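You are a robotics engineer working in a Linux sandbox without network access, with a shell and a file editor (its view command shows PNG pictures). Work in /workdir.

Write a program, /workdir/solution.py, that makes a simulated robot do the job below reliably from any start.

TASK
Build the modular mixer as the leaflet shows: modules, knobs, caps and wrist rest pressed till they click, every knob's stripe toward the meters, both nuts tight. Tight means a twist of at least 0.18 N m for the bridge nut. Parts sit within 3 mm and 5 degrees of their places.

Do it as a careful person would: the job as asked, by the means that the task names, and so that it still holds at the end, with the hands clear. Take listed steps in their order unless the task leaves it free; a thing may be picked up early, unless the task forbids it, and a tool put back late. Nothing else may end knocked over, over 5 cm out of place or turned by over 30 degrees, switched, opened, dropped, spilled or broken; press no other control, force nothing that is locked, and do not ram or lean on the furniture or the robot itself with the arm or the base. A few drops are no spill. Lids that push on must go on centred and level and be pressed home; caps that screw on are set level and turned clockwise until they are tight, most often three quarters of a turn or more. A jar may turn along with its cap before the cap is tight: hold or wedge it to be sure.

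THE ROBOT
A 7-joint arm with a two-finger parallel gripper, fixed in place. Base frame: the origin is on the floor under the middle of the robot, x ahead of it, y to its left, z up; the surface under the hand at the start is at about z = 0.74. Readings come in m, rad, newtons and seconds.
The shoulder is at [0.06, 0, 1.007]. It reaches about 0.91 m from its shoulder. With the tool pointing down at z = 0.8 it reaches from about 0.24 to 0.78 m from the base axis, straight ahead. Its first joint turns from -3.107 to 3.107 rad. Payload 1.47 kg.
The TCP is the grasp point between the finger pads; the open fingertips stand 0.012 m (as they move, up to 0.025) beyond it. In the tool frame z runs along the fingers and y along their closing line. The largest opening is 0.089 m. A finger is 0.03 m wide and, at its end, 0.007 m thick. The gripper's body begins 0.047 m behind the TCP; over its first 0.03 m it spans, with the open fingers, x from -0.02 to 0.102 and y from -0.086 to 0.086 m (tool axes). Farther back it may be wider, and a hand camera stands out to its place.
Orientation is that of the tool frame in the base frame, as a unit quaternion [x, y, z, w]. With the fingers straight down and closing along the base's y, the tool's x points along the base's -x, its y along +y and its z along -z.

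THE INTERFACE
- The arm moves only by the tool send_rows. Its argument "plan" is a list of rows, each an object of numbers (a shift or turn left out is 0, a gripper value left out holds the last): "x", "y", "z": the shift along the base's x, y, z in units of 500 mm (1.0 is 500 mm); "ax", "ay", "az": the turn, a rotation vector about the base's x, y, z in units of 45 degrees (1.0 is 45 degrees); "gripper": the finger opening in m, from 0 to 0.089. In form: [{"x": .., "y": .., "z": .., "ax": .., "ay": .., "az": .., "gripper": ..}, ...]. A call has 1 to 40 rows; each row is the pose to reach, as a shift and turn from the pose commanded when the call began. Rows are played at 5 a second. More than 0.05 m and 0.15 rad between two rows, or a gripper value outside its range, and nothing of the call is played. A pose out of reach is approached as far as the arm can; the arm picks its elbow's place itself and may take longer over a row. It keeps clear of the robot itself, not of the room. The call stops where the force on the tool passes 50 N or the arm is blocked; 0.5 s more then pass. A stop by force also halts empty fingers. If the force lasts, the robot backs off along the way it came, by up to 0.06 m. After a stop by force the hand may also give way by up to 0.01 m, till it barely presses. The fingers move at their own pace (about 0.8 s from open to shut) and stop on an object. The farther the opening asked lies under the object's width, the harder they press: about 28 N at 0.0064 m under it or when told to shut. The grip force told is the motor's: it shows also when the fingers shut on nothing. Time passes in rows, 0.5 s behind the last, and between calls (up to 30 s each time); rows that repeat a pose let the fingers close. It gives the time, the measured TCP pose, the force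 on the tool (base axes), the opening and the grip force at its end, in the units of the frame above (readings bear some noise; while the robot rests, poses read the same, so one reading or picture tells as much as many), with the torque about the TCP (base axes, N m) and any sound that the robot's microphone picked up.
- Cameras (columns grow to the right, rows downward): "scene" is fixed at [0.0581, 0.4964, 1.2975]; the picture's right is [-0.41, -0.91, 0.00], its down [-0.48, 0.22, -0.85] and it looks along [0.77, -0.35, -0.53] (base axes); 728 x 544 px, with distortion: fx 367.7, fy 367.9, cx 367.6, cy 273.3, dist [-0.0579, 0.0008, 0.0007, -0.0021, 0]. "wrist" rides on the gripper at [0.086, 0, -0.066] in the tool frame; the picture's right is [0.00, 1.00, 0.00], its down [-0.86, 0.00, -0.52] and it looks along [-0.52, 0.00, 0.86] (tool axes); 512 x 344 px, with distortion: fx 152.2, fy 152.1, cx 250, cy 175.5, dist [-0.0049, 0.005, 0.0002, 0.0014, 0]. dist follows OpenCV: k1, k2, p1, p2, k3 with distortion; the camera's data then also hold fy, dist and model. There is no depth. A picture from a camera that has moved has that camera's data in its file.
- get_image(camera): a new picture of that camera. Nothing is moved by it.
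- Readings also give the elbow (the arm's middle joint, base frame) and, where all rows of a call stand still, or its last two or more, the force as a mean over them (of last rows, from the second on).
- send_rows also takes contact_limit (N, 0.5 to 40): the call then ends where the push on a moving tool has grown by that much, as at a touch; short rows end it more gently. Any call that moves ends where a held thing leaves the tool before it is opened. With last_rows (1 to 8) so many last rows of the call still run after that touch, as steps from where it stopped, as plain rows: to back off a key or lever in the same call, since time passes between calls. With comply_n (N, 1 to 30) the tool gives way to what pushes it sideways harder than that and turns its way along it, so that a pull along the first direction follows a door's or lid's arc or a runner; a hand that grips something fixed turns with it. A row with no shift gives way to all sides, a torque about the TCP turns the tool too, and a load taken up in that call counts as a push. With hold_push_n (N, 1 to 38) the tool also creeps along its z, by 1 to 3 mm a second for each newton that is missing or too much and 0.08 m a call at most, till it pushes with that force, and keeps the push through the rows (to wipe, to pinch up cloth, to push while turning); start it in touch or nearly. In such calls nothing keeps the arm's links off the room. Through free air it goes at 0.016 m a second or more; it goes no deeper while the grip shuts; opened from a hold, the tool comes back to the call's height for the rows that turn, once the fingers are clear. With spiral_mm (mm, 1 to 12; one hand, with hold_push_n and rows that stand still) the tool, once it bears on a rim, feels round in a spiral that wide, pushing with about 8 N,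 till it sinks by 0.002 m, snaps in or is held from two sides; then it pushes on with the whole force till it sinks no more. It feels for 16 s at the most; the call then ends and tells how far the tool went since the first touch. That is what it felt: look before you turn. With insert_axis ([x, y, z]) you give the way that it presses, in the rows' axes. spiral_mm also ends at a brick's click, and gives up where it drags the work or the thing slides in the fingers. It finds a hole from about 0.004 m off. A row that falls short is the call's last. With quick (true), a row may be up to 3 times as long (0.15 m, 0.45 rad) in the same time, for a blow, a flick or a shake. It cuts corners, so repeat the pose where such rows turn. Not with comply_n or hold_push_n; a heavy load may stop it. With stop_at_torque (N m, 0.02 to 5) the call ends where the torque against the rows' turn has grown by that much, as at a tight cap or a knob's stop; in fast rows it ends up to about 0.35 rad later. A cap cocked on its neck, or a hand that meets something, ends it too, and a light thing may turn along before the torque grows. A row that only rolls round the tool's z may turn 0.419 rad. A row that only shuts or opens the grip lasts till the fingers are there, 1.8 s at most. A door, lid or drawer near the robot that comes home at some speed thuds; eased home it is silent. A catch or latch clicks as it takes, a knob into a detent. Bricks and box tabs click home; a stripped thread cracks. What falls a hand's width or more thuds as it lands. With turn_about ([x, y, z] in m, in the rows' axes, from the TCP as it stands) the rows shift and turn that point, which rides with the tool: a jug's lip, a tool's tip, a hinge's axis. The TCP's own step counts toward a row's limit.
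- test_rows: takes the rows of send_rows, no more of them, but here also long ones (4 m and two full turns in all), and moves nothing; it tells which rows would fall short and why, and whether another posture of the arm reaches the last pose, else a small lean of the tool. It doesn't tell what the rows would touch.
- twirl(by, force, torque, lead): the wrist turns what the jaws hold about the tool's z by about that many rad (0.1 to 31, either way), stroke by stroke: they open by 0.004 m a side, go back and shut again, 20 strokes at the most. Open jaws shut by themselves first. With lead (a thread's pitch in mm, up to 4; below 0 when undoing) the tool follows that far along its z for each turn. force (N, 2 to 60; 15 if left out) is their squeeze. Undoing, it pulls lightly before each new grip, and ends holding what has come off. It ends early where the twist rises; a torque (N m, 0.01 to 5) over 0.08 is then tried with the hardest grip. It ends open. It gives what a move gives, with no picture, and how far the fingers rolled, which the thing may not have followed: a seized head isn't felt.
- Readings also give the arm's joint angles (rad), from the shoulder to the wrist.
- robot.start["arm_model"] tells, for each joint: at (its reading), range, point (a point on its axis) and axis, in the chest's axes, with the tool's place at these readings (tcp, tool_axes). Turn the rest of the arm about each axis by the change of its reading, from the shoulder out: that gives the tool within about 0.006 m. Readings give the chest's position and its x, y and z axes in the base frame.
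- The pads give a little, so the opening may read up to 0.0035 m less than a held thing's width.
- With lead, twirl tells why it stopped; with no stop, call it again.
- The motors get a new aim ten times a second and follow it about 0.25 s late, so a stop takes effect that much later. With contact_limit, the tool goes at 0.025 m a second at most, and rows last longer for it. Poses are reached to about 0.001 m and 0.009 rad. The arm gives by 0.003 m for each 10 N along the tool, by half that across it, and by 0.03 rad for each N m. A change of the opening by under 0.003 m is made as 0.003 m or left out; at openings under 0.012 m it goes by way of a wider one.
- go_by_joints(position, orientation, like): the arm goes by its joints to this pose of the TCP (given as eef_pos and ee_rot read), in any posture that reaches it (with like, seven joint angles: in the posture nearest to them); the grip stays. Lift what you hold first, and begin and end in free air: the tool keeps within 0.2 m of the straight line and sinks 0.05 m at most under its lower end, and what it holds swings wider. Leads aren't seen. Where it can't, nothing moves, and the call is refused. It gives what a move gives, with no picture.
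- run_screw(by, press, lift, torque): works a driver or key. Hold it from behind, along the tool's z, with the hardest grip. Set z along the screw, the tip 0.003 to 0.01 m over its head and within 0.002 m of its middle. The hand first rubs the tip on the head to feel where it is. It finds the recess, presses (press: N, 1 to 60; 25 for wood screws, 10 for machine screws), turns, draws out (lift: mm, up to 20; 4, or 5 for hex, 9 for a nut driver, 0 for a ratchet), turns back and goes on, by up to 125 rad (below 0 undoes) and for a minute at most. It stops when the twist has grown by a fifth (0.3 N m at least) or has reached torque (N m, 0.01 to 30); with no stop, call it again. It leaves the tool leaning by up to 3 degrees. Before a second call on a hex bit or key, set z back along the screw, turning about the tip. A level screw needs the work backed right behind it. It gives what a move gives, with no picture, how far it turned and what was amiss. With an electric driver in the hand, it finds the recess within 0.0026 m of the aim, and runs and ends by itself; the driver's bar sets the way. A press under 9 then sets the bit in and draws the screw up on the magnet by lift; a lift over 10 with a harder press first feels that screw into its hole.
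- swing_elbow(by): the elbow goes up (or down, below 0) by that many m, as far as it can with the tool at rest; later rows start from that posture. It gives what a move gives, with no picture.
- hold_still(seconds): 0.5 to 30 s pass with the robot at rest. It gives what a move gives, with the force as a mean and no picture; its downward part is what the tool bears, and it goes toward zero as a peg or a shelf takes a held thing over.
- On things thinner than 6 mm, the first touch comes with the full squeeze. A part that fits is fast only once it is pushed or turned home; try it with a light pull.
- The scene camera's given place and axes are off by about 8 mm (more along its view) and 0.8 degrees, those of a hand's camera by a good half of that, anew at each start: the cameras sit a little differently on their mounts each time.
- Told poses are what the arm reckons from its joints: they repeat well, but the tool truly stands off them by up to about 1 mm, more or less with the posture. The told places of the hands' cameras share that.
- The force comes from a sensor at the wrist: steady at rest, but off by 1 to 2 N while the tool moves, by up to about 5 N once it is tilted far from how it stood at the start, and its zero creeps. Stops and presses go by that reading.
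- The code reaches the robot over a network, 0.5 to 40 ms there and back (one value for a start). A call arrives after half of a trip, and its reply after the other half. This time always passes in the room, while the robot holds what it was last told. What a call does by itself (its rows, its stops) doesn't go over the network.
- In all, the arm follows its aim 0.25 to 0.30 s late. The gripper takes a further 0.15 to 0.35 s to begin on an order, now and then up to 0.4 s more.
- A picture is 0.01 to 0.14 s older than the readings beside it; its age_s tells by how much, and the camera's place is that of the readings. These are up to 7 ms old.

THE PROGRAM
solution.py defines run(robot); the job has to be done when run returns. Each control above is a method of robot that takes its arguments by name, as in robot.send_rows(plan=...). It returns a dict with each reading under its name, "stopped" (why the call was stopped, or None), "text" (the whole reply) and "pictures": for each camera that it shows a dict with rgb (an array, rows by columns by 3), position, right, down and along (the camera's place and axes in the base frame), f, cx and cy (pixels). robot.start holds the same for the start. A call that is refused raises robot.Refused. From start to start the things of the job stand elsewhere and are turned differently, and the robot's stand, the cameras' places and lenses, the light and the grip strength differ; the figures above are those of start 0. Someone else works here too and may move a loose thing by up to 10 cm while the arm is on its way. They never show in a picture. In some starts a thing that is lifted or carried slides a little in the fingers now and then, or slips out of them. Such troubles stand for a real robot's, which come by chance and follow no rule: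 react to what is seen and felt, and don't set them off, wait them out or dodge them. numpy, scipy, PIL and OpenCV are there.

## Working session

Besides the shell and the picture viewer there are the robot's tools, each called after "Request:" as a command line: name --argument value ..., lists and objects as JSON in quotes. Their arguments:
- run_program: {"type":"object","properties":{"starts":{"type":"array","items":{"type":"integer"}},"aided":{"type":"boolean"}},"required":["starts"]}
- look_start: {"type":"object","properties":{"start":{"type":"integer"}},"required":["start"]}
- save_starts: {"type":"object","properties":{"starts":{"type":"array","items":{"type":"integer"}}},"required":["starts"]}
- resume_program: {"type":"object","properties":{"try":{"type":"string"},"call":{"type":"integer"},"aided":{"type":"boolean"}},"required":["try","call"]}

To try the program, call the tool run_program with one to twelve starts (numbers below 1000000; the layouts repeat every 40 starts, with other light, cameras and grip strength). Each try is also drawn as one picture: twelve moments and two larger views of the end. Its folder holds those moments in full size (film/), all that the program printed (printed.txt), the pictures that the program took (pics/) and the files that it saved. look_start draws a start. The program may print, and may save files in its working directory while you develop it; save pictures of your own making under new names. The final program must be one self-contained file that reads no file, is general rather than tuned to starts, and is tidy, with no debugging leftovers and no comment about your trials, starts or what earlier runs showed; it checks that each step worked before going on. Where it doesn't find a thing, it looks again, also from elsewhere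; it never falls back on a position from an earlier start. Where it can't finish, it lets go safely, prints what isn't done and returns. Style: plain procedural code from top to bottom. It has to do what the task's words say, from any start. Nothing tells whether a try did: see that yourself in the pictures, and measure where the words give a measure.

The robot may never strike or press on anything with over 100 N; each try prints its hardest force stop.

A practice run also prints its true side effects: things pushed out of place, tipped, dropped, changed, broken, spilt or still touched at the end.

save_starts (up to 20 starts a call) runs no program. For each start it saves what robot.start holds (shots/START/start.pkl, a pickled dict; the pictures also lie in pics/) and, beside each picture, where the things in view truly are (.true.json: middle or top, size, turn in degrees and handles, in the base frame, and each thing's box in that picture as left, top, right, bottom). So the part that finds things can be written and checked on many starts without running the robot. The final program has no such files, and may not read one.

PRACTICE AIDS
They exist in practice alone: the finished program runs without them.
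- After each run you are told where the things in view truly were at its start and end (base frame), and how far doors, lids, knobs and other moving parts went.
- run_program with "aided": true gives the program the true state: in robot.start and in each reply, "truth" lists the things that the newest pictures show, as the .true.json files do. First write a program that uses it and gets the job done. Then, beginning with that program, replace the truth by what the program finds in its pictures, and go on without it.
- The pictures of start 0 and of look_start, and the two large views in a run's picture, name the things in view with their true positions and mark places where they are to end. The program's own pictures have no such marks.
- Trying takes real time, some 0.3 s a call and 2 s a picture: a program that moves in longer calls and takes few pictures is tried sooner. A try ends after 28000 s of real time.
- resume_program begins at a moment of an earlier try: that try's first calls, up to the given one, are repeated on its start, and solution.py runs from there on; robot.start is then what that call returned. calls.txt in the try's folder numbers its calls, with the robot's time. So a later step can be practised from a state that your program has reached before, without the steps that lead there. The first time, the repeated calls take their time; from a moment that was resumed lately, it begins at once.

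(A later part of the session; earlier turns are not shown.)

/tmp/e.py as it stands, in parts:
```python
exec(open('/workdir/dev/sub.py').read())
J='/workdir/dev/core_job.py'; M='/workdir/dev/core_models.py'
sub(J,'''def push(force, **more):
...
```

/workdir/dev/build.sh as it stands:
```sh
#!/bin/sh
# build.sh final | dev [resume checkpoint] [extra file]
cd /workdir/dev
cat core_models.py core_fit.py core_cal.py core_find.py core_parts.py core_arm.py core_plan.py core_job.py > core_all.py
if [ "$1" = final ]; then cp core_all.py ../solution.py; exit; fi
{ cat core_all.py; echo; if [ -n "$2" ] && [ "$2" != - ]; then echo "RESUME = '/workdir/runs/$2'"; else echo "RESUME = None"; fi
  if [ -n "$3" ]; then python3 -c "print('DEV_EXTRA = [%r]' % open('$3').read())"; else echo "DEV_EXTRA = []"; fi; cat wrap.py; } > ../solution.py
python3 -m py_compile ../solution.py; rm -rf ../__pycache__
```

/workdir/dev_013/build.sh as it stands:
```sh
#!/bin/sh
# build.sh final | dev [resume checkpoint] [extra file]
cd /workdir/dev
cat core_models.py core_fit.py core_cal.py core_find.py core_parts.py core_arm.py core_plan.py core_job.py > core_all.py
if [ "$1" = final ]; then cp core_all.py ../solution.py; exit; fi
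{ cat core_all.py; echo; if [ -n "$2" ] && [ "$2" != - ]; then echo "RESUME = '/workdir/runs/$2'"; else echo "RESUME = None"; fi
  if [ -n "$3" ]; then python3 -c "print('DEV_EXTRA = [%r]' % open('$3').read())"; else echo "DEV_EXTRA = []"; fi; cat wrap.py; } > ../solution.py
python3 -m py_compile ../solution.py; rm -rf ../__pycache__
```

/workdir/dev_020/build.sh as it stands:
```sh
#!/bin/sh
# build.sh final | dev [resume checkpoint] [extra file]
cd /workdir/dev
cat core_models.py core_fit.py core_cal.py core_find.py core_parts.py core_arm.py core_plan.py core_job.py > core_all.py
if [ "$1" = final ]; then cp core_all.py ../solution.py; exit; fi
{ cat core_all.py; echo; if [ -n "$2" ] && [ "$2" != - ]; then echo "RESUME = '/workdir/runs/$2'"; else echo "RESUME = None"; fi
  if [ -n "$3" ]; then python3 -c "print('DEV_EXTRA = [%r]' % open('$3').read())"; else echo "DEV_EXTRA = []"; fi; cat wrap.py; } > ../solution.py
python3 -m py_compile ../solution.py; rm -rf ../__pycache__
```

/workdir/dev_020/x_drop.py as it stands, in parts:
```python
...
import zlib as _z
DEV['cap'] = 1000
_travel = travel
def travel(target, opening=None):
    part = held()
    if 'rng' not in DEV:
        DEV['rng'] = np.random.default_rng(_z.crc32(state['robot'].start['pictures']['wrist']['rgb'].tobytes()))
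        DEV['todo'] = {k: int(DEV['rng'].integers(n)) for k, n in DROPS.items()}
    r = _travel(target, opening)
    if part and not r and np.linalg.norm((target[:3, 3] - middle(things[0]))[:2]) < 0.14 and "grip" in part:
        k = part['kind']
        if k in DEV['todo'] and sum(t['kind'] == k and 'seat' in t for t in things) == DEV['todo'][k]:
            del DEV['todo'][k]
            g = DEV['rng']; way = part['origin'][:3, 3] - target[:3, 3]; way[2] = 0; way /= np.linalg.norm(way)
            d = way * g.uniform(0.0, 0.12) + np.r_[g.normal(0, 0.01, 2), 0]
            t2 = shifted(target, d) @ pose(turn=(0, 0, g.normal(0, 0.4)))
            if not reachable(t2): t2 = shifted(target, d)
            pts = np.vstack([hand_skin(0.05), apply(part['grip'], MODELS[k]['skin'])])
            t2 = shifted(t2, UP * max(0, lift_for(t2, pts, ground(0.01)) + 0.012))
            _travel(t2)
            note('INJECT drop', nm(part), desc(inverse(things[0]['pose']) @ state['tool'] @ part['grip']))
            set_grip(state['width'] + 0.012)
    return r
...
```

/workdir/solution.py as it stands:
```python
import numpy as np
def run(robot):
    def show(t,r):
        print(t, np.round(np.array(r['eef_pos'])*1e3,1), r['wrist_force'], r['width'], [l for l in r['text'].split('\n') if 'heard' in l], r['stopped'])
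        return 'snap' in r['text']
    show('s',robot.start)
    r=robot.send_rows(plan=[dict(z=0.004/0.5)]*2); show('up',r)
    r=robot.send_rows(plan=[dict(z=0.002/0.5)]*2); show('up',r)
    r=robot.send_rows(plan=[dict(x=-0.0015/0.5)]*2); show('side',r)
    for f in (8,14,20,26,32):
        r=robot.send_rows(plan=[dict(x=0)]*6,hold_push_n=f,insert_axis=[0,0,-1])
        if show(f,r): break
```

```bash
cd /workdir; sed -i "s#J='/workdir/dev/core_job.py'; M='/workdir/dev/core_models.py'#J='core_job.py'; M='core_models.py'#" /tmp/e.py; python3 /tmp/e.py; sh dev/build.sh dev - dev/x_drop.py; grep -n "def push" -A3 solution.py; cat dev/core_fit.py dev/core_cal.py
```

```text
1651:def push(force, aside=0.0, **more):
1652-    play([shifted(state["aim"], aside)] * 6, hold_push_n=force, insert_axis=[0, 0, -1], **more)
1653-
1654-

# ---------------------------------------------------------------- pictures

CAMERA_MOUNT = pose((0.0865, 0, -0.066), np.array([[0, -0.8558, -0.5173], [1, 0, 0], [0, -0.5173, 0.8558]]))


def make_shot(picture, width=None):
    """A picture with its camera; a hand camera's picture comes with the finger opening."""
    u, _, v = np.linalg.svd(np.column_stack([picture["right"], picture["down"], picture["along"]]))
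    told = pose(picture["position"], u @ v)
    shot = {"rgb": np.float32(picture["rgb"]), "told": told, "width": width, "dist": np.array(picture["dist"], float),
            "k": np.array([[picture["f"], 0, picture["cx"]], [0, picture["fy"], picture["cy"]], [0, 0, 1]], float)}
    if width is not None:
        shot["tool"] = told @ inverse(CAMERA_MOUNT)
    return shot


def camera(shot):
    return shot["told"] @ state["mount"] if "tool" in shot else shot["told"]


def project(shot, points):
    """Pixels of points in the base frame; points out of the camera's sight land far off the picture."""
    p = apply(inverse(camera(shot)), points)
    z = np.maximum(p[..., 2], 1e-3)
    x, y = p[..., 0] / z, p[..., 1] / z
    r = np.minimum(x * x + y * y, 5.0 if "tool" in shot else 2.5)
    k1, k2, p1, p2, k3 = shot["dist"]
    s = 1 + r * (k1 + r * (k2 + r * k3))
    u = np.stack([x * s + 2 * p1 * x * y + p2 * (r + 2 * x * x), y * s + 2 * p2 * x * y + p1 * (r + 2 * y * y)], -1)
    return np.where(p[..., 2:] > 0.01, u * shot["k"][[0, 1], [0, 1]] + shot["k"][:2, 2], -1e4)


def in_picture(shot, pixels, margin=3):
    size = np.array(shot["rgb"].shape[1::-1])
    return np.all((pixels > margin) & (pixels < size - 1 - margin), -1)


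def sample(image, pixels):
    if not len(pixels):
        return np.zeros(pixels.shape[:-1] + image.shape[2:])
    grid = np.float32(np.clip(pixels, -1e4, 1e4)).reshape(len(pixels), -1, 2)
    out = cv2.remap(image, grid[..., 0], grid[..., 1], cv2.INTER_CUBIC, borderMode=cv2.BORDER_REPLICATE)
    return out.reshape(pixels.shape[:-1] + image.shape[2:])


def crossing(boxes, start, way, grow):
    """Where the lines start + t * way enter and leave each box."""
    way = np.where(np.abs(way) < 1e-9, 1e-9, way)
    t0 = (boxes[:, None, 0::2] - grow - start) / way
    t1 = (boxes[:, None, 1::2] + grow - start) / way
    return np.minimum(t0, t1).max(2), np.maximum(t0, t1).min(2)


def behind(boxes, place, eye, points, grow):
    """Which points the boxes hide from the eye."""
    back = inverse(place)
    start = apply(back, eye)
    way = apply(back, points) - start
    hidden = np.ones(len(points), bool)
    for some in (np.column_stack([boxes[:, 0::2].min(0), boxes[:, 1::2].max(0)]).reshape(1, 6), boxes):
        enter, leave = crossing(some, start, way[hidden], grow)
        hidden[hidden] = np.any((enter < leave) & (enter < 1) & (leave > 0), 0)
    return hidden


def place_in(thing, shot):
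    """Where a thing stood when the picture was taken."""
    return shot["tool"] @ thing["grip"] if "grip" in thing and "tool" in shot else thing["pose"]


def visible(shot, points, own=None, without=None):
    """Which points the picture shows, as far as the hand and the known parts go."""
    eye = camera(shot)[:3, 3]
    seen = in_picture(shot, project(shot, points))
    if "tool" in shot:
        seen &= ~behind(hand_boxes(shot["width"]), shot["tool"], eye, points, 0.0 if own and "grip" in own else 0.0015)
    if not seen.any():
        return seen
    centre = points.mean(0)
    spread, sight = np.linalg.norm(points - centre, axis=1).max(), (centre - eye) / np.linalg.norm(centre - eye)
    for thing in [t for t in known() if t is not own and t is not without] + ([own] if own else []):
        shape, place = MODELS[thing["kind"]], place_in(thing, shot)
        way = apply(place, shape["middle"]) - eye
        if way @ way - (way @ sight) ** 2 < (spread + np.linalg.norm(shape["half"])) ** 2:
            seen[seen] = ~behind(shape["hides"], place, eye, points[seen], -0.0007)
    return seen


# ---------------------------------------------------------------- fitting a part to its edges

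def edge_points(thing, shot):
    """The model's edge samples that this picture shows: points and directions in the base frame."""
    shape, place = MODELS[thing["kind"]], place_in(thing, shot)
    eye = apply(inverse(place), camera(shot)[:3, 3])
    e = shape["edges"]
    sight = eye - e[:, :3]
    rim = np.cross(e[:, 3:6], sight)
    rim *= (np.sign(np.sum(rim * (e[:, 6:9] + e[:, 9:12]), 1)) * e[:, 12] / (np.linalg.norm(rim, axis=1) + 1e-9))[:, None]
    e = np.hstack([e[:, :3] + rim, e[:, 3:6]])[np.sum(sight * e[:, 6:9], 1) * np.sum(sight * e[:, 9:12], 1) <= 0]
    for x, y, z0, r0, z1, r1 in shape["cones"]:
        away = np.hypot(eye[0] - x, eye[1] - y)
        lean = (r0 + (r1 - r0) * (eye[2] - z0) / (z1 - z0)) / max(away, 1e-6)
        if abs(lean) < 0.6:
            for a in heading(eye - (x, y, 0)) + np.arccos(lean) * np.array([-1, 1]):
                p, q = np.array([[x + r * np.cos(a), y + r * np.sin(a), z] for z, r in ((z0, r0), (z1, r1))])
                e = np.vstack([e, np.array(line(p / MM, q / MM, 3))[:, :6]])
    points, ways = apply(place, e[:, :3]), e[:, 3:] @ place[:3, :3].T
    seen = visible(shot, points, thing)
    return points[seen], ways[seen]


def edge_profiles(thing, shot, pixels_out):
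    """For each visible sample: edge strength across it, and its pixel shift for a shift of the point."""
    parts = [thing] + [t for t in things if thing["kind"] == "frame" and "seat" in t]
    points, ways = map(np.vstack, zip(*[edge_points(t, shot) for t in parts]))
    at = project(shot, points)
    slope = np.stack([project(shot, points + 1e-4 * axis) - at for axis in np.eye(3)], -1) / 1e-4
    along = np.einsum("nij,nj->ni", slope, ways)
    length = np.linalg.norm(along, axis=1)
    keep = length > 0.2 * np.linalg.norm(slope, axis=(1, 2))
    points, at, slope, along = points[keep], at[keep], slope[keep], along[keep] / length[keep, None]
    if not len(points):
        return points, np.zeros((0, 3)), np.zeros((0, 8 * pixels_out + 1))
    across = along[:, ::-1] * (-1, 1)
    offsets = np.arange(-4 * pixels_out - 3, 4 * pixels_out + 4) / 4
    spread = (-0.7, 0, 0.7) if MODELS[thing["kind"]]["half"].max() < 0.02 else (-2, -1, 0, 1, 2)
    values = np.mean([sample(shot["rgb"], (at + s * along)[:, None] + offsets[:, None] * across[:, None])
                      for s in spread], 0)
    level = ndimage.uniform_filter1d(values.mean(2), 33, axis=1, mode="nearest")[:, 3:-3] + 25
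    strength = np.linalg.norm(values[:, 6:] - values[:, :-6], axis=2) / level
    return points, np.einsum("ni,nij->nj", across, slope), strength


def edge_shifts(strength, radius):
    """Offset in pixels of the best edge near each sample, and how much it counts."""
    middle = strength.shape[1] // 2
    offsets = (np.arange(strength.shape[1]) - middle) / 4
    peak = np.zeros(strength.shape, bool)
    peak[:, 1:-1] = (strength[:, 1:-1] >= strength[:, :-2]) & (strength[:, 1:-1] > strength[:, 2:])
    worth = strength ** 2 / (strength ** 2 + 0.15 ** 2)
    merit = peak * np.sqrt(strength) * worth * np.exp(-0.5 * (offsets / radius) ** 2)
    best = np.clip(merit.argmax(1), 1, len(offsets) - 2)
    rows = np.arange(len(best))
    a, b, c = strength[rows, best - 1], strength[rows, best], strength[rows, best + 1]
    fine = np.clip(0.5 * (a - c) / np.minimum(a - 2 * b + c, -1e-9), -0.5, 0.5)
    return offsets[best] + fine / 4, worth[rows, best] * peak[rows, best]


def pose_slopes(points, gain, centre, axes):
    return np.hstack([gain @ axes, np.cross(points - centre, gain) @ axes])


def pivot(thing, shot):
    """The point and the axes that a thing's corrections refer to: the base's, or the tool's if it is held."""
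    place = place_in(thing, shot)
    if "grip" in thing:
        return apply(shot["tool"], np.array([0, 0, 0.018])), shot["tool"][:3, :3]
    return apply(place, MODELS[thing["kind"]]["middle"]), np.eye(3)


def correct(thing, shot, step):
    centre, axes = pivot(thing, shot)
    change = pose(centre + axes @ step[:3], axes @ step[3:]) @ pose(-centre)
    moved = change @ place_in(thing, shot)
    if "grip" in thing:
        thing["grip"] = inverse(shot["tool"]) @ moved
    put(thing, moved)


def search(thing, shots, spans):
    """Move a thing to where its edges match best; spans maps an axis (0 to 5) to how far to look."""
    size = MODELS[thing["kind"]]["half"].max()
    slopes, tables, out = [], [], 1
    for shot in shots:
        distance = np.linalg.norm(camera(shot)[:3, 3] - place_in(thing, shot)[:3, 3])
        reach = sum((v if i < 3 else v * size) ** 2 for i, v in spans.items()) ** 0.5
        out = max(out, int(min(40, 1.5 * reach * shot["k"][0, 0] / distance + 3)))
    for shot in shots:
        points, gain, strength = edge_profiles(thing, shot, out)
        slopes.append(pose_slopes(points, gain, *pivot(thing, shot))[:, list(spans)])
        tables.append(strength / (strength + 0.25))
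    slopes, table = np.vstack(slopes), np.vstack(tables)
    if len(table) < 8:
        return
    pick = np.linspace(0, len(table) - 1, min(len(table), 400)).astype(int)
    slopes, table = slopes[pick], ndimage.uniform_filter1d(table[pick], 3, axis=1)
    counts = [int(np.clip(v * np.percentile(np.abs(s), 85) / 0.9, 1, 14)) for v, s in zip(spans.values(), slopes.T)]
    grid = np.stack(np.meshgrid(*[np.linspace(-v, v, 2 * n + 1) for v, n in zip(spans.values(), counts)]), -1)
    grid = grid.reshape(-1, len(spans))
    scores = np.concatenate([
        table[np.arange(len(table)), np.clip(np.rint(4 * (part @ slopes.T + out)).astype(int), 0, 8 * out)].mean(1)
        for part in np.array_split(grid, len(grid) // 2000 + 1)])
    step = np.zeros(6)
    step[list(spans)] = grid[np.argmax(scores * (1 - 0.03 * np.sum((grid / list(spans.values())) ** 2, 1)))]
    correct(thing, shots[0], step)


def refine(thing, shots, freedom, mount=False):
    """Least squares on a thing's edges, for the camera's mount too if asked; returns the share of edges that match."""
    widths = np.maximum(np.r_[freedom, [0.004 * mount] * 3, [0.008 * mount] * 3], 1e-7)
    total = np.zeros(12)
    for radius in (1.5, 1.0, 0.7, 0.6):
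        normal, pull, found, count = np.diag(widths ** -2.0), -total / widths ** 2, 0.0, 0
        for shot in shots:
            points, gain, strength = edge_profiles(thing, shot, 3)
            offsets, worth = edge_shifts(strength, radius)
            slopes = np.hstack([pose_slopes(points, gain, *pivot(thing, shot)),
                                -pose_slopes(points, gain, camera(shot)[:3, 3], camera(shot)[:3, :3])])
            weight = worth / (1 + (offsets / radius) ** 2) ** 2 / 0.5 ** 2
            normal += slopes.T @ (slopes * weight[:, None])
            pull += slopes.T @ (weight * offsets)
            found += np.sum(worth * np.exp(-0.5 * (offsets / 0.7) ** 2))
            count += len(points)
        step = np.linalg.solve(normal, pull)
        total += step
        correct(thing, shots[0], step[:6])
        if mount:
            state["mount"] = state["mount"] @ pose(step[6:9], step[9:])
    return found / max(count, 0.25 * len(MODELS[thing["kind"]]["edges"]))


ON_TABLE = (0.005, 0.005, 0, 0, 0, 0.1)


def fit_lying(thing, shots, span, turn):
    """Fit a thing that rests on a level surface."""
    search(thing, shots, {0: span, 1: span, 5: turn} if turn else {0: span, 1: span})
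    return refine(thing, shots, ON_TABLE)


def fit_propped(thing, shots):
    """Fit the height and the tilt of a thing as well."""
    size = MODELS[thing["kind"]]["half"].max()
    for span in (0.011, 0.005):
        search(thing, shots, {2: span, 3: span / (size + 0.015), 4: span / (size + 0.015)})
        search(thing, shots, {0: 0.4 * span, 1: 0.4 * span, 5: 0.3 * span / size})
    return refine(thing, shots, (0.003, 0.003, 0.003, 0.08, 0.08, 0.08))


def calibrate(frame, shots):
    """Find how the camera sits on the hand from pictures of the frame, taken with the hand turned all ways."""
    for span, depth in ((0.016, 0.026), (0.006, 0.008), (0.003, 0.003)):
        start, rows, shifts, turns = frame["pose"], [], [], []
        for shot in shots:
            search(frame, [shot], {0: span, 1: span, 2: depth, 5: 2 * span})
            rows.append(np.hstack([np.eye(3)[:, :2], -camera(shot)[:3, :3]]))
            shifts.append(frame["pose"][:3, 3] - start[:3, 3])
            turns.append(turn_between(start, frame["pose"]))
            frame["pose"] = start
        step = np.linalg.lstsq(np.vstack(rows), np.concatenate(shifts), rcond=None)[0]
        frame["pose"] = shifted(start, np.r_[step[:2], 0]) @ pose(turn=np.median(turns, 0))
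        state["mount"] = state["mount"] @ pose(step[2:])
    refine(frame, shots, ON_TABLE, mount=True)
    return refine(frame, shots, ON_TABLE, mount=True)Traceback (most recent call last):
  File "<string>", line 1, in <module>
    print('DEV_EXTRA = [%r]' % open('dev/x_drop.py').read())
                               ~~~~^^^^^^^^^^^^^^^^^
FileNotFoundError: [Errno 2] No such file or directory: 'dev/x_drop.py'
```

```bash
cd /workdir; sed -i "s/DEV\['cap'\] = 1000/DEV['cap'] = 1150/; s/g.uniform(0.0, 0.12)/g.uniform(0.0, 0.16)/" dev/x_drop.py; sh dev/build.sh dev - x_drop.py; grep -c INJECT solution.py
```

```text
1
```

Request:
run_program --starts '[200,201,202,203,204,205,206,207,208,209,210,211]' --aided true

```text
start 200: the program ran to its end; ended at 1270 s after 534 calls; force stops 0; side effects: none; picture: runs/024_start200/film.png
truly, at the start (base frame, m): mixer frame middle [0.57, 0.153, 0.783], turned -174.0 degrees; meter bridge middle [0.852, -0.179, 0.755], turned -172.0 degrees; microphone module middle [0.657, 0.479, 0.768], turned -85.0 degrees; guitar module middle [0.663, 0.341, 0.768], turned -96.0 degrees; line module middle [0.601, 0.579, 0.768], turned -95.0 degrees; master module middle [0.655, 0.41, 0.768], turned -90.0 degrees; push-on knob middle [0.816, -0.068, 0.749], turned -1.0 degrees; push-on knob middle [0.596, -0.329, 0.749], turned -43.0 degrees; push-on knob middle [0.754, -0.103, 0.749], turned -80.0 degrees; push-on knob middle [0.607, -0.171, 0.749], turned 56.0 degrees; push-on knob middle [0.651, -0.147, 0.749], turned -114.0 degrees; push-on knob middle [0.539, -0.266, 0.749], turned 93.0 degrees; push-on knob middle [0.626, -0.033, 0.749], turned 113.0 degrees; push-on knob middle [0.541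, -0.045, 0.749], turned -104.0 degrees; fader cap middle [0.511, -0.091, 0.748], turned 123.0 degrees; fader cap middle [0.561, -0.22, 0.748], turned -50.0 degrees
truly, at the end (base frame, m): mixer frame middle [0.57, 0.153, 0.783], turned -174.0 degrees; meter bridge middle [0.852, -0.179, 0.755], turned -172.0 degrees; microphone module middle [0.635, 0.162, 0.776], turned -174.0 degrees; guitar module middle [0.592, 0.158, 0.776], turned -174.0 degrees; line module middle [0.548, 0.153, 0.776], turned -174.0 degrees; master module middle [0.504, 0.149, 0.776], turned -174.0 degrees; push-on knob middle [0.51, 0.087, 0.795], turned -175.0 degrees; push-on knob middle [0.554, 0.092, 0.796], turned -175.0 degrees; push-on knob middle [0.641, 0.101, 0.796], turned -173.0 degrees; push-on knob middle [0.598, 0.096, 0.796], turned -175.0 degrees; push-on knob middle [0.551, 0.126, 0.796], turned -173.0 degrees; push-on knob middle [0.507, 0.121, 0.795], turned -174.0 degrees; push-on knob middle [0.638, 0.134, 0.796], turned -174.0 degrees; push-on knob middle [0.594, 0.13, 0.796], turned -174.0 degrees; fader cap middle [0.498, 0.207, 0.793], turned -175.0 degrees; fader cap middle [0.565, 0.147, 0.793], turned 17.0 degrees
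solution.py:1880: UserWarning: Gimbal lock detected. Setting third angle to zero since it is not possible to uniquely determine all angles.
  if after: after(r, x, *a, **k)
Stopped: a cap can't be found or mounted
Not in place: white cap, bridge, rest, gold nut, gold nut
calls 534 lost mod31 mod50 kno295 cap455 miss

start 201: the program ran to its end; ended at 1973 s after 809 calls; force stops 1, the hardest at 50 N; side effects: none; picture: runs/024_start201/film.png
truly, at the start (base frame, m): mixer frame middle [0.478, 0.05, 0.783], turned -90.0 degrees; meter bridge middle [0.568, -0.239, 0.755], turned -86.0 degrees; microphone module middle [0.505, 0.385, 0.768], turned -90.0 degrees; guitar module middle [0.531, 0.211, 0.768], turned -91.0 degrees; line module middle [0.593, 0.485, 0.761], turned -103.0 degrees; master module middle [0.493, 0.308, 0.768], turned -92.0 degrees; push-on knob middle [0.645, 0.132, 0.749], turned 177.0 degrees; push-on knob middle [0.395, -0.142, 0.749], turned -131.0 degrees; push-on knob middle [0.49, -0.408, 0.749], turned 140.0 degrees; push-on knob middle [0.64, 0.044, 0.749], turned -86.0 degrees; push-on knob middle [0.514, -0.333, 0.749], turned -78.0 degrees; push-on knob middle [0.322, -0.359, 0.749], turned 86.0 degrees; push-on knob middle [0.463, -0.115, 0.749], turned -146.0 degrees; push-on knob middle [0.314, 0.065, 0.749], turned -176.0 degrees; fader cap middle [0.402, -0.255, 0.748], turned 166.0 degrees; fader cap middle [0.309, -0.259, 0.748], turned 143.0 degrees
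truly, at the end (base frame, m): mixer frame middle [0.478, 0.05, 0.783], turned -90.0 degrees; meter bridge middle [0.581, 0.05, 0.8], turned -90.0 degrees; microphone module middle [0.475, 0.116, 0.776], turned -90.0 degrees; guitar module middle [0.475, 0.072, 0.776], turned -90.0 degrees; line module middle [0.475, 0.028, 0.776], turned -90.0 degrees; master module middle [0.475, -0.016, 0.776], turned -90.0 degrees; push-on knob middle [0.537, -0.016, 0.795], turned -90.0 degrees; push-on knob middle [0.537, 0.116, 0.795], turned -90.0 degrees; push-on knob middle [0.537, 0.072, 0.795], turned -90.0 degrees; push-on knob middle [0.537, 0.028, 0.795], turned -90.0 degrees; push-on knob middle [0.503, -0.016, 0.795], turned -90.0 degrees; push-on knob middle [0.503, 0.028, 0.795], turned -90.0 degrees; push-on knob middle [0.503, 0.072, 0.795], turned -90.0 degrees; push-on knob middle [0.503, 0.116, 0.795], turned -90.0 degrees; fader cap middle [0.417, 0.028, 0.793], turned -90.0 degrees; fader cap middle [0.417, 0.116, 0.793], turned -89.0 degrees
Stopped: a rest can't be found or mounted
Not in place: rest, gold nut, gold nut
calls 809 lost mod58 mod93 kno195 cap421 bri497 miss Pres726 Pres808

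start 202: the program ran to its end; ended at 1607 s after 341 calls; force stops 0; side effects: none; picture: runs/024_start202/film.png
truly, at the start (base frame, m): mixer frame middle [0.633, 0.045, 0.783], turned -84.0 degrees; meter bridge middle [0.618, -0.423, 0.755], turned 177.0 degrees; microphone module middle [0.622, 0.37, 0.768], turned -89.0 degrees; guitar module middle [0.753, 0.23, 0.768], turned -99.0 degrees; line module middle [0.677, 0.515, 0.761], turned -54.0 degrees; master module middle [0.655, 0.31, 0.768], turned -90.0 degrees; push-on knob middle [0.565, -0.162, 0.749], turned 3.0 degrees; push-on knob middle [0.65, -0.16, 0.749], turned 154.0 degrees; push-on knob middle [0.431, 0.011, 0.749], turned -54.0 degrees; push-on knob middle [0.456, -0.372, 0.749], turned 52.0 degrees; push-on knob middle [0.705, -0.329, 0.749], turned 55.0 degrees; push-on knob middle [0.542, -0.245, 0.749], turned 142.0 degrees; push-on knob middle [0.604, -0.204, 0.749], turned 85.0 degrees; push-on knob middle [0.703, -0.14, 0.749], turned 29.0 degrees; fader cap middle [0.643, -0.282, 0.748], turned 49.0 degrees; fader cap middle [0.445, -0.284, 0.748], turned 7.0 degrees
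truly, at the end (base frame, m): mixer frame middle [0.633, 0.045, 0.783], turned -84.0 degrees; meter bridge middle [0.618, -0.423, 0.755], turned 177.0 degrees; microphone module middle [0.622, 0.373, 0.768], turned -88.0 degrees; guitar module middle [0.792, 0.276, 0.768], turned -95.0 degrees; line module middle [0.677, 0.515, 0.761], turned -54.0 degrees; master module middle [0.64, 0.067, 0.799], turned -95.0 degrees; push-on knob middle [0.565, -0.162, 0.749], turned 3.0 degrees; push-on knob middle [0.65, -0.16, 0.749], turned 154.0 degrees; push-on knob middle [0.431, 0.011, 0.749], turned -54.0 degrees; push-on knob middle [0.456, -0.372, 0.749], turned 52.0 degrees; push-on knob middle [0.705, -0.329, 0.749], turned 55.0 degrees; push-on knob middle [0.542, -0.245, 0.749], turned 142.0 degrees; push-on knob middle [0.604, -0.204, 0.749], turned 85.0 degrees; push-on knob middle [0.703, -0.14, 0.749], turned 29.0 degrees; fader cap middle [0.643, -0.282, 0.748], turned 49.0 degrees; fader cap middle [0.445, -0.284, 0.748], turned 7.0 degrees
Stopped: a module can't be found or mounted
Not in place: guitar module, master module, mic module, module, red knob, red knob, red knob, red knob, blue knob, blue knob, blue knob, blue knob, white cap, white cap, white cap, white cap, bridge, rest, gold nut, gold nut
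calls 341 lost mod44 mod66 mod86 mod96 mod106 miss

start 203: the program ran to its end; ended at 951 s after 282 calls; force stops 0; side effects: none; picture: runs/024_start203/film.png
truly, at the start (base frame, m): mixer frame middle [0.507, -0.057, 0.783], turned -167.0 degrees; meter bridge middle [0.57, -0.33, 0.755], turned -88.0 degrees; microphone module middle [0.51, 0.284, 0.768], turned -81.0 degrees; guitar module middle [0.522, 0.141, 0.768], turned -96.0 degrees; line module middle [0.567, 0.416, 0.761], turned 100.0 degrees; master module middle [0.505, 0.21, 0.768], turned -90.0 degrees; push-on knob middle [0.314, -0.152, 0.749], turned -155.0 degrees; push-on knob middle [0.321, -0.495, 0.749], turned 31.0 degrees; push-on knob middle [0.362, -0.262, 0.749], turned 86.0 degrees; push-on knob middle [0.373, -0.408, 0.749], turned 53.0 degrees; push-on knob middle [0.303, 0.049, 0.749], turned 113.0 degrees; push-on knob middle [0.63, -0.301, 0.749], turned 37.0 degrees; push-on knob middle [0.296, -0.427, 0.749], turned 60.0 degrees; push-on knob middle [0.517, -0.439, 0.749], turned 121.0 degrees; fader cap middle [0.538, -0.507, 0.748], turned 113.0 degrees; fader cap middle [0.569, -0.462, 0.748], turned 91.0 degrees
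truly, at the end (base frame, m): mixer frame middle [0.507, -0.057, 0.783], turned -167.0 degrees; meter bridge middle [0.57, -0.33, 0.755], turned -88.0 degrees; microphone module middle [0.57, -0.039, 0.776], turned -167.0 degrees; guitar module middle [0.528, -0.049, 0.776], turned -167.0 degrees; line module middle [0.469, 0.098, 0.8], turned -172.0 degrees; master module middle [0.442, -0.069, 0.776], turned -167.0 degrees; push-on knob middle [0.314, -0.152, 0.749], turned -155.0 degrees; push-on knob middle [0.321, -0.495, 0.749], turned 31.0 degrees; push-on knob middle [0.362, -0.262, 0.749], turned 86.0 degrees; push-on knob middle [0.373, -0.408, 0.749], turned 53.0 degrees; push-on knob middle [0.303, 0.049, 0.749], turned 113.0 degrees; push-on knob middle [0.63, -0.301, 0.749], turned 37.0 degrees; push-on knob middle [0.296, -0.427, 0.749], turned 60.0 degrees; push-on knob middle [0.517, -0.439, 0.749], turned 121.0 degrees; fader cap middle [0.538, -0.507, 0.748], turned 113.0 degrees; fader cap middle [0.569, -0.462, 0.748], turned 91.0 degrees
Stopped: a module can't be found or mounted
Not in place: line module, red knob, red knob, red knob, red knob, blue knob, blue knob, blue knob, blue knob, white cap, white cap, white cap, white cap, bridge, rest, gold nut, gold nut
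calls 282 lost mod111 mod121 mod143 mod203 mod225 miss

start 204: the program ran to its end; ended at 1835 s after 662 calls; force stops 0; side effects: none; picture: runs/024_start204/film.png
truly, at the start (base frame, m): mixer frame middle [0.542, 0.113, 0.783], turned -88.0 degrees; meter bridge middle [0.672, -0.237, 0.755], turned -95.0 degrees; microphone module middle [0.618, 0.432, 0.768], turned -93.0 degrees; guitar module middle [0.567, 0.286, 0.768], turned -85.0 degrees; line module middle [0.504, 0.569, 0.761], turned 70.0 degrees; master module middle [0.577, 0.36, 0.768], turned -94.0 degrees; push-on knob middle [0.55, -0.07, 0.749], turned 46.0 degrees; push-on knob middle [0.616, -0.068, 0.749], turned 48.0 degrees; push-on knob middle [0.602, -0.359, 0.749], turned 77.0 degrees; push-on knob middle [0.529, -0.407, 0.749], turned -96.0 degrees; push-on knob middle [0.382, 0.142, 0.749], turned 20.0 degrees; push-on knob middle [0.559, -0.242, 0.749], turned 117.0 degrees; push-on knob middle [0.429, -0.245, 0.749], turned 69.0 degrees; push-on knob middle [0.374, 0.015, 0.749], turned 180.0 degrees; fader cap middle [0.559, -0.16, 0.748], turned 57.0 degrees; fader cap middle [0.498, -0.153, 0.748], turned -152.0 degrees
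truly, at the end (base frame, m): mixer frame middle [0.542, 0.113, 0.783], turned -88.0 degrees; meter bridge middle [0.509, 0.363, 0.755], turned 63.0 degrees; microphone module middle [0.537, 0.178, 0.776], turned -88.0 degrees; guitar module middle [0.539, 0.135, 0.776], turned -88.0 degrees; line module middle [0.541, 0.091, 0.776], turned -88.0 degrees; master module middle [0.543, 0.047, 0.776], turned -88.0 degrees; push-on knob middle [0.605, 0.049, 0.795], turned -88.0 degrees; push-on knob middle [0.603, 0.093, 0.795], turned -88.0 degrees; push-on knob middle [0.599, 0.181, 0.795], turned -87.0 degrees; push-on knob middle [0.601, 0.137, 0.796], turned -88.0 degrees; push-on knob middle [0.571, 0.048, 0.795], turned -88.0 degrees; push-on knob middle [0.569, 0.092, 0.795], turned -88.0 degrees; push-on knob middle [0.567, 0.135, 0.796], turned -87.0 degrees; push-on knob middle [0.565, 0.18, 0.795], turned -87.0 degrees; fader cap middle [0.481, 0.132, 0.793], turned 93.0 degrees; fader cap middle [0.479, 0.176, 0.793], turned -88.0 degrees
solution.py:1880: UserWarning: Gimbal lock detected. Setting third angle to zero since it is not possible to uniquely determine all angles.
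  if after: after(r, x, *a, **k)
Stopped: a bridge can't be found or mounted
Not in place: bridge, rest, gold nut, gold nut
calls 662 lost mod78 kno222 cap422 bri465 bri611 miss

start 205: the program ran to its end; ended at 1962 s after 699 calls; force stops 0; side effects: none; picture: runs/024_start205/film.png
truly, at the start (base frame, m): mixer frame middle [0.478, 0.0, 0.783], turned -90.0 degrees; meter bridge middle [0.43, -0.346, 0.755], turned -87.0 degrees; microphone module middle [0.595, 0.339, 0.761], turned 92.0 degrees; guitar module middle [0.54, 0.179, 0.768], turned -100.0 degrees; line module middle [0.585, 0.446, 0.761], turned 98.0 degrees; master module middle [0.505, 0.26, 0.768], turned -90.0 degrees; push-on knob middle [0.493, -0.439, 0.749], turned -117.0 degrees; push-on knob middle [0.357, -0.185, 0.749], turned 108.0 degrees; push-on knob middle [0.369, -0.373, 0.749], turned -161.0 degrees; push-on knob middle [0.577, -0.481, 0.749], turned 70.0 degrees; push-on knob middle [0.302, -0.316, 0.749], turned -25.0 degrees; push-on knob middle [0.557, -0.175, 0.749], turned 12.0 degrees; push-on knob middle [0.314, -0.056, 0.749], turned -123.0 degrees; push-on knob middle [0.491, -0.281, 0.749], turned 160.0 degrees; fader cap middle [0.409, -0.56, 0.748], turned 151.0 degrees; fader cap middle [0.323, -0.25, 0.748], turned -12.0 degrees
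truly, at the end (base frame, m): mixer frame middle [0.478, 0.0, 0.783], turned -90.0 degrees; meter bridge middle [0.517, -0.201, 0.844], turned 169.0 degrees; microphone module middle [0.475, 0.066, 0.776], turned -90.0 degrees; guitar module middle [0.475, 0.022, 0.776], turned -90.0 degrees; line module middle [0.475, -0.022, 0.776], turned -90.0 degrees; master module middle [0.475, -0.066, 0.776], turned -90.0 degrees; push-on knob middle [0.537, -0.066, 0.795], turned -90.0 degrees; push-on knob middle [0.537, 0.066, 0.795], turned -89.0 degrees; push-on knob middle [0.537, -0.022, 0.796], turned -91.0 degrees; push-on knob middle [0.537, 0.022, 0.795], turned -90.0 degrees; push-on knob middle [0.503, -0.066, 0.795], turned -90.0 degrees; push-on knob middle [0.503, 0.022, 0.795], turned -90.0 degrees; push-on knob middle [0.503, 0.066, 0.795], turned -90.0 degrees; push-on knob middle [0.503, -0.022, 0.796], turned -90.0 degrees; fader cap middle [0.417, 0.066, 0.793], turned -89.0 degrees; fader cap middle [0.417, 0.022, 0.793], turned 90.0 degrees
solution.py:1880: UserWarning: Gimbal lock detected. Setting third angle to zero since it is not possible to uniquely determine all angles.
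  if after: after(r, x, *a, **k)
Stopped: a bridge can't be found or mounted
Not in place: bridge, rest, gold nut, gold nut
calls 699 lost mod123 bri250 kno289 cap453 bri532 miss

start 206: the program ran to its end; ended at 2998 s after 648 calls; force stops 0; side effects: none; picture: runs/024_start206/film.png
truly, at the start (base frame, m): mixer frame middle [0.478, 0.0, 0.783], turned -90.0 degrees; meter bridge middle [0.653, -0.315, 0.755], turned -177.0 degrees; microphone module middle [0.565, 0.341, 0.768], turned -95.0 degrees; guitar module middle [0.472, 0.183, 0.761], turned -98.0 degrees; line module middle [0.511, 0.452, 0.761], turned -101.0 degrees; master module middle [0.505, 0.26, 0.768], turned -90.0 degrees; push-on knob middle [0.479, -0.229, 0.749], turned 91.0 degrees; push-on knob middle [0.451, -0.356, 0.749], turned -68.0 degrees; push-on knob middle [0.67, -0.097, 0.749], turned -10.0 degrees; push-on knob middle [0.641, -0.035, 0.749], turned -89.0 degrees; push-on knob middle [0.359, -0.486, 0.749], turned -151.0 degrees; push-on knob middle [0.29, -0.245, 0.749], turned 137.0 degrees; push-on knob middle [0.429, -0.542, 0.749], turned 90.0 degrees; push-on knob middle [0.42, -0.221, 0.749], turned -121.0 degrees; fader cap middle [0.625, -0.23, 0.748], turned -44.0 degrees; fader cap middle [0.334, -0.189, 0.748], turned -47.0 degrees
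truly, at the end (base frame, m): mixer frame middle [0.477, -0.001, 0.783], turned -90.0 degrees; meter bridge middle [0.653, -0.315, 0.755], turned -177.0 degrees; microphone module middle [0.475, 0.065, 0.776], turned -90.0 degrees; guitar module middle [0.427, 0.18, 0.784], turned 90.0 degrees; line module middle [0.48, 0.205, 0.819], turned -99.0 degrees; master module middle [0.475, -0.067, 0.776], turned -89.0 degrees; push-on knob middle [0.479, -0.229, 0.749], turned 91.0 degrees; push-on knob middle [0.451, -0.356, 0.749], turned -68.0 degrees; push-on knob middle [0.67, -0.097, 0.749], turned -10.0 degrees; push-on knob middle [0.641, -0.035, 0.749], turned -89.0 degrees; push-on knob middle [0.359, -0.486, 0.749], turned -151.0 degrees; push-on knob middle [0.29, -0.245, 0.749], turned 137.0 degrees; push-on knob middle [0.429, -0.542, 0.749], turned 90.0 degrees; push-on knob middle [0.42, -0.221, 0.749], turned -121.0 degrees; fader cap middle [0.625, -0.23, 0.748], turned -44.0 degrees; fader cap middle [0.334, -0.189, 0.748], turned -47.0 degrees
Stopped: a module can't be found or mounted
Not in place: line module, line module, red knob, red knob, red knob, red knob, blue knob, blue knob, blue knob, blue knob, white cap, white cap, white cap, white cap, bridge, rest, gold nut, gold nut
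calls 648 lost mod97 mod109 mod171 mod235 mod289 miss

start 207: the program ran to its end; ended at 1075 s after 384 calls; force stops 0; side effects: none; picture: runs/024_start207/film.png
truly, at the start (base frame, m): mixer frame middle [0.548, -0.044, 0.783], turned -101.0 degrees; meter bridge middle [0.56, -0.331, 0.755], turned 10.0 degrees; microphone module middle [0.527, 0.359, 0.768], turned -73.0 degrees; guitar module middle [0.592, 0.189, 0.768], turned -93.0 degrees; line module middle [0.66, 0.496, 0.761], turned 96.0 degrees; master module middle [0.565, 0.264, 0.768], turned -85.0 degrees; push-on knob middle [0.397, -0.364, 0.749], turned -163.0 degrees; push-on knob middle [0.369, -0.163, 0.749], turned 4.0 degrees; push-on knob middle [0.376, -0.486, 0.749], turned -163.0 degrees; push-on knob middle [0.349, -0.048, 0.749], turned 121.0 degrees; push-on knob middle [0.352, -0.347, 0.749], turned -137.0 degrees; push-on knob middle [0.553, -0.504, 0.749], turned 108.0 degrees; push-on knob middle [0.394, -0.32, 0.749], turned -179.0 degrees; push-on knob middle [0.446, -0.221, 0.749], turned -28.0 degrees; fader cap middle [0.381, -0.223, 0.748], turned -81.0 degrees; fader cap middle [0.7, -0.305, 0.748], turned -4.0 degrees
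truly, at the end (base frame, m): mixer frame middle [0.548, -0.044, 0.783], turned -101.0 degrees; meter bridge middle [0.56, -0.331, 0.755], turned 10.0 degrees; microphone module middle [0.568, 0.211, 0.768], turned -101.0 degrees; guitar module middle [0.55, -0.022, 0.776], turned -101.0 degrees; line module middle [0.542, 0.288, 0.768], turned -100.0 degrees; master module middle [0.556, -0.108, 0.794], turned 75.0 degrees; push-on knob middle [0.397, -0.364, 0.749], turned -163.0 degrees; push-on knob middle [0.369, -0.163, 0.749], turned 4.0 degrees; push-on knob middle [0.376, -0.486, 0.749], turned -163.0 degrees; push-on knob middle [0.349, -0.048, 0.749], turned 121.0 degrees; push-on knob middle [0.352, -0.347, 0.749], turned -137.0 degrees; push-on knob middle [0.553, -0.504, 0.749], turned 108.0 degrees; push-on knob middle [0.394, -0.32, 0.749], turned -179.0 degrees; push-on knob middle [0.446, -0.221, 0.749], turned -28.0 degrees; fader cap middle [0.381, -0.223, 0.748], turned -81.0 degrees; fader cap middle [0.7, -0.305, 0.748], turned -4.0 degrees
Stopped: a module can't be found or mounted
Not in place: master module, mic module, line module, red knob, red knob, red knob, red knob, blue knob, blue knob, blue knob, blue knob, white cap, white cap, white cap, white cap, bridge, rest, gold nut, gold nut
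calls 384 lost mod66 mod84 mod105 mod127 mod188 miss

start 208: the program ran to its end; ended at 1474 s after 645 calls; force stops 0; side effects: none; picture: runs/024_start208/film.png
truly, at the start (base frame, m): mixer frame middle [0.584, 0.063, 0.783], turned -88.0 degrees; meter bridge middle [0.583, -0.17, 0.755], turned -171.0 degrees; microphone module middle [0.671, 0.464, 0.761], turned 25.0 degrees; guitar module middle [0.585, 0.228, 0.768], turned -90.0 degrees; line module middle [0.467, 0.492, 0.761], turned 103.0 degrees; master module middle [0.535, 0.307, 0.768], turned -86.0 degrees; push-on knob middle [0.447, -0.13, 0.749], turned -2.0 degrees; push-on knob middle [0.624, -0.432, 0.749], turned 22.0 degrees; push-on knob middle [0.42, -0.246, 0.749], turned -44.0 degrees; push-on knob middle [0.436, -0.197, 0.749], turned 30.0 degrees; push-on knob middle [0.665, -0.237, 0.749], turned 81.0 degrees; push-on knob middle [0.674, -0.289, 0.749], turned -119.0 degrees; push-on knob middle [0.442, -0.409, 0.749], turned 60.0 degrees; fader cap middle [0.474, -0.321, 0.748], turned 152.0 degrees; fader cap middle [0.543, -0.237, 0.748], turned 122.0 degrees; fader cap middle [0.428, -0.37, 0.748], turned 79.0 degrees
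truly, at the end (base frame, m): mixer frame middle [0.584, 0.063, 0.783], turned -88.0 degrees; meter bridge middle [0.583, -0.17, 0.755], turned -171.0 degrees; microphone module middle [0.58, 0.129, 0.776], turned -88.0 degrees; guitar module middle [0.581, 0.085, 0.776], turned -88.0 degrees; line module middle [0.582, 0.041, 0.776], turned -88.0 degrees; master module middle [0.584, -0.003, 0.776], turned -88.0 degrees; push-on knob middle [0.646, -0.002, 0.795], turned -88.0 degrees; push-on knob middle [0.642, 0.13, 0.795], turned -88.0 degrees; push-on knob middle [0.643, 0.087, 0.795], turned -89.0 degrees; push-on knob middle [0.644, 0.042, 0.795], turned -88.0 degrees; push-on knob middle [0.608, 0.129, 0.795], turned -89.0 degrees; push-on knob middle [0.609, 0.085, 0.795], turned -88.0 degrees; push-on knob middle [0.61, 0.041, 0.795], turned -88.0 degrees; push-on knob middle [0.612, -0.003, 0.795], turned -88.0 degrees; fader cap middle [0.522, 0.127, 0.793], turned -88.0 degrees; fader cap middle [0.51, -0.115, 0.752], turned -74.0 degrees
solution.py:1880: UserWarning: Gimbal lock detected. Setting third angle to zero since it is not possible to uniquely determine all angles.
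  if after: after(r, x, *a, **k)
solution.py:1878: UserWarning: Gimbal lock detected. Setting third angle to zero since it is not possible to uniquely determine all angles.
  x = before(*a, **k) if before else None
Stopped: a cap can't be found or mounted
Not in place: white cap, bridge, rest, gold nut, gold nut
calls 645 lost mod100 kno294 cap367 cap552 cap562 miss

start 209: the program ran to its end; ended at 2030 s after 754 calls; force stops 0; side effects: none; picture: runs/024_start209/film.png
truly, at the start (base frame, m): mixer frame middle [0.491, 0.107, 0.783], turned 90.0 degrees; meter bridge middle [0.599, -0.155, 0.755], turned -111.0 degrees; microphone module middle [0.592, 0.458, 0.761], turned -82.0 degrees; guitar module middle [0.508, 0.276, 0.768], turned -87.0 degrees; line module middle [0.428, 0.578, 0.761], turned 120.0 degrees; master module middle [0.5, 0.361, 0.761], turned 87.0 degrees; push-on knob middle [0.376, -0.167, 0.749], turned -110.0 degrees; push-on knob middle [0.471, -0.266, 0.749], turned -1.0 degrees; push-on knob middle [0.325, -0.122, 0.749], turned -51.0 degrees; push-on knob middle [0.453, -0.164, 0.749], turned -79.0 degrees; push-on knob middle [0.353, -0.274, 0.749], turned 99.0 degrees; push-on knob middle [0.287, 0.238, 0.749], turned 94.0 degrees; push-on knob middle [0.345, -0.046, 0.749], turned -16.0 degrees; push-on knob middle [0.521, -0.383, 0.749], turned 62.0 degrees; fader cap middle [0.357, -0.397, 0.748], turned 98.0 degrees; fader cap middle [0.303, 0.103, 0.748], turned -115.0 degrees
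truly, at the end (base frame, m): mixer frame middle [0.493, 0.109, 0.783], turned 89.0 degrees; meter bridge middle [0.391, 0.11, 0.8], turned 89.0 degrees; microphone module middle [0.495, 0.043, 0.776], turned 89.0 degrees; guitar module middle [0.495, 0.087, 0.776], turned 89.0 degrees; line module middle [0.496, 0.131, 0.776], turned 89.0 degrees; master module middle [0.496, 0.175, 0.776], turned 89.0 degrees; push-on knob middle [0.433, 0.087, 0.795], turned 89.0 degrees; push-on knob middle [0.433, 0.044, 0.795], turned 90.0 degrees; push-on knob middle [0.434, 0.131, 0.795], turned 88.0 degrees; push-on knob middle [0.434, 0.176, 0.795], turned 89.0 degrees; push-on knob middle [0.467, 0.087, 0.795], turned 91.0 degrees; push-on knob middle [0.468, 0.131, 0.795], turned 89.0 degrees; push-on knob middle [0.468, 0.175, 0.795], turned 89.0 degrees; push-on knob middle [0.467, 0.043, 0.795], turned 88.0 degrees; fader cap middle [0.553, 0.042, 0.793], turned 89.0 degrees; fader cap middle [0.554, 0.174, 0.793], turned -91.0 degrees
solution.py:1880: UserWarning: Gimbal lock detected. Setting third angle to zero since it is not possible to uniquely determine all angles.
  if after: after(r, x, *a, **k)
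The mixer is built.
calls 754 lost mod158 kno318 cap432 bri524 bri551 miss

start 210: the program ran to its end; ended at 2246 s after 819 calls; force stops 0; side effects: none; picture: runs/024_start210/film.png
truly, at the start (base frame, m): mixer frame middle [0.447, 0.016, 0.783], turned -90.0 degrees; meter bridge middle [0.613, -0.254, 0.755], turned -177.0 degrees; microphone module middle [0.472, 0.361, 0.768], turned -89.0 degrees; guitar module middle [0.429, 0.174, 0.768], turned -89.0 degrees; line module middle [0.433, 0.512, 0.761], turned 28.0 degrees; master module middle [0.427, 0.272, 0.768], turned -106.0 degrees; push-on knob middle [0.448, -0.229, 0.749], turned -38.0 degrees; push-on knob middle [0.35, -0.476, 0.749], turned 18.0 degrees; push-on knob middle [0.458, -0.304, 0.749], turned -62.0 degrees; push-on knob middle [0.439, -0.369, 0.749], turned -85.0 degrees; push-on knob middle [0.405, -0.138, 0.749], turned 46.0 degrees; push-on knob middle [0.615, -0.102, 0.749], turned 69.0 degrees; push-on knob middle [0.554, -0.203, 0.749], turned -29.0 degrees; push-on knob middle [0.249, -0.01, 0.749], turned 49.0 degrees; fader cap middle [0.321, -0.192, 0.748], turned -71.0 degrees; fader cap middle [0.284, -0.12, 0.748], turned -173.0 degrees
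truly, at the end (base frame, m): mixer frame middle [0.448, 0.016, 0.783], turned -90.0 degrees; meter bridge middle [0.55, 0.016, 0.8], turned -90.0 degrees; microphone module middle [0.445, 0.082, 0.776], turned -90.0 degrees; guitar module middle [0.445, 0.038, 0.776], turned -90.0 degrees; line module middle [0.445, -0.006, 0.776], turned -90.0 degrees; master module middle [0.445, -0.05, 0.776], turned -90.0 degrees; push-on knob middle [0.507, -0.05, 0.795], turned -90.0 degrees; push-on knob middle [0.507, 0.082, 0.795], turned -90.0 degrees; push-on knob middle [0.507, -0.006, 0.795], turned -90.0 degrees; push-on knob middle [0.507, 0.037, 0.795], turned -91.0 degrees; push-on knob middle [0.473, -0.05, 0.795], turned -90.0 degrees; push-on knob middle [0.473, 0.082, 0.795], turned -89.0 degrees; push-on knob middle [0.473, 0.037, 0.795], turned -91.0 degrees; push-on knob middle [0.473, -0.006, 0.795], turned -91.0 degrees; fader cap middle [0.387, -0.05, 0.793], turned -91.0 degrees; fader cap middle [0.387, 0.082, 0.793], turned -91.0 degrees
solution.py:1880: UserWarning: Gimbal lock detected. Setting third angle to zero since it is not possible to uniquely determine all angles.
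  if after: after(r, x, *a, **k)
The mixer is built.
calls 819 lost mod65 kno280 cap512 bri575 res653 miss

start 211: the program ran to its end; ended at 1543 s after 370 calls; force stops 0; side effects: none; picture: runs/024_start211/film.png
truly, at the start (base frame, m): mixer frame middle [0.485, 0.121, 0.783], turned -88.0 degrees; meter bridge middle [0.535, -0.192, 0.755], turned -96.0 degrees; microphone module middle [0.576, 0.449, 0.761], turned -99.0 degrees; guitar module middle [0.494, 0.283, 0.768], turned -89.0 degrees; line module middle [0.502, 0.622, 0.761], turned -135.0 degrees; master module middle [0.548, 0.362, 0.768], turned -85.0 degrees; push-on knob middle [0.328, 0.028, 0.749], turned 38.0 degrees; push-on knob middle [0.593, -0.211, 0.749], turned -73.0 degrees; push-on knob middle [0.469, -0.122, 0.749], turned -121.0 degrees; push-on knob middle [0.613, -0.066, 0.749], turned 24.0 degrees; push-on knob middle [0.387, -0.094, 0.749], turned -3.0 degrees; push-on knob middle [0.712, -0.183, 0.749], turned -98.0 degrees; push-on knob middle [0.381, -0.267, 0.749], turned 66.0 degrees; push-on knob middle [0.311, -0.154, 0.749], turned 157.0 degrees; fader cap middle [0.503, -0.04, 0.748], turned 160.0 degrees; fader cap middle [0.41, -0.404, 0.748], turned 70.0 degrees
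truly, at the end (base frame, m): mixer frame middle [0.485, 0.121, 0.783], turned -88.0 degrees; meter bridge middle [0.535, -0.192, 0.755], turned -96.0 degrees; microphone module middle [0.448, 0.416, 0.768], turned -59.0 degrees; guitar module middle [0.496, 0.307, 0.768], turned -90.0 degrees; line module middle [0.483, 0.099, 0.776], turned -88.0 degrees; master module middle [0.518, 0.188, 0.798], turned -89.0 degrees; push-on knob middle [0.328, 0.028, 0.749], turned 38.0 degrees; push-on knob middle [0.593, -0.211, 0.749], turned -73.0 degrees; push-on knob middle [0.469, -0.122, 0.749], turned -121.0 degrees; push-on knob middle [0.613, -0.066, 0.749], turned 24.0 degrees; push-on knob middle [0.387, -0.094, 0.749], turned -3.0 degrees; push-on knob middle [0.712, -0.183, 0.749], turned -98.0 degrees; push-on knob middle [0.381, -0.267, 0.749], turned 66.0 degrees; fader cap middle [0.503, -0.04, 0.748], turned 160.0 degrees; fader cap middle [0.41, -0.404, 0.748], turned 70.0 degrees; fader cap middle [0.595, -0.316, 0.748], turned 90.0 degrees
solution.py:1880: UserWarning: Gimbal lock detected. Setting third angle to zero since it is not possible to uniquely determine all angles.
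  if after: after(r, x, *a, **k)
Stopped: a module can't be found or mounted
Not in place: master module, guitar module, mic module, red knob, red knob, red knob, red knob, blue knob, blue knob, blue knob, blue knob, white cap, white cap, white cap, white cap, bridge, rest, gold nut, gold nut
calls 370 lost mod43 mod55 mod65 mod75 mod85 miss
```

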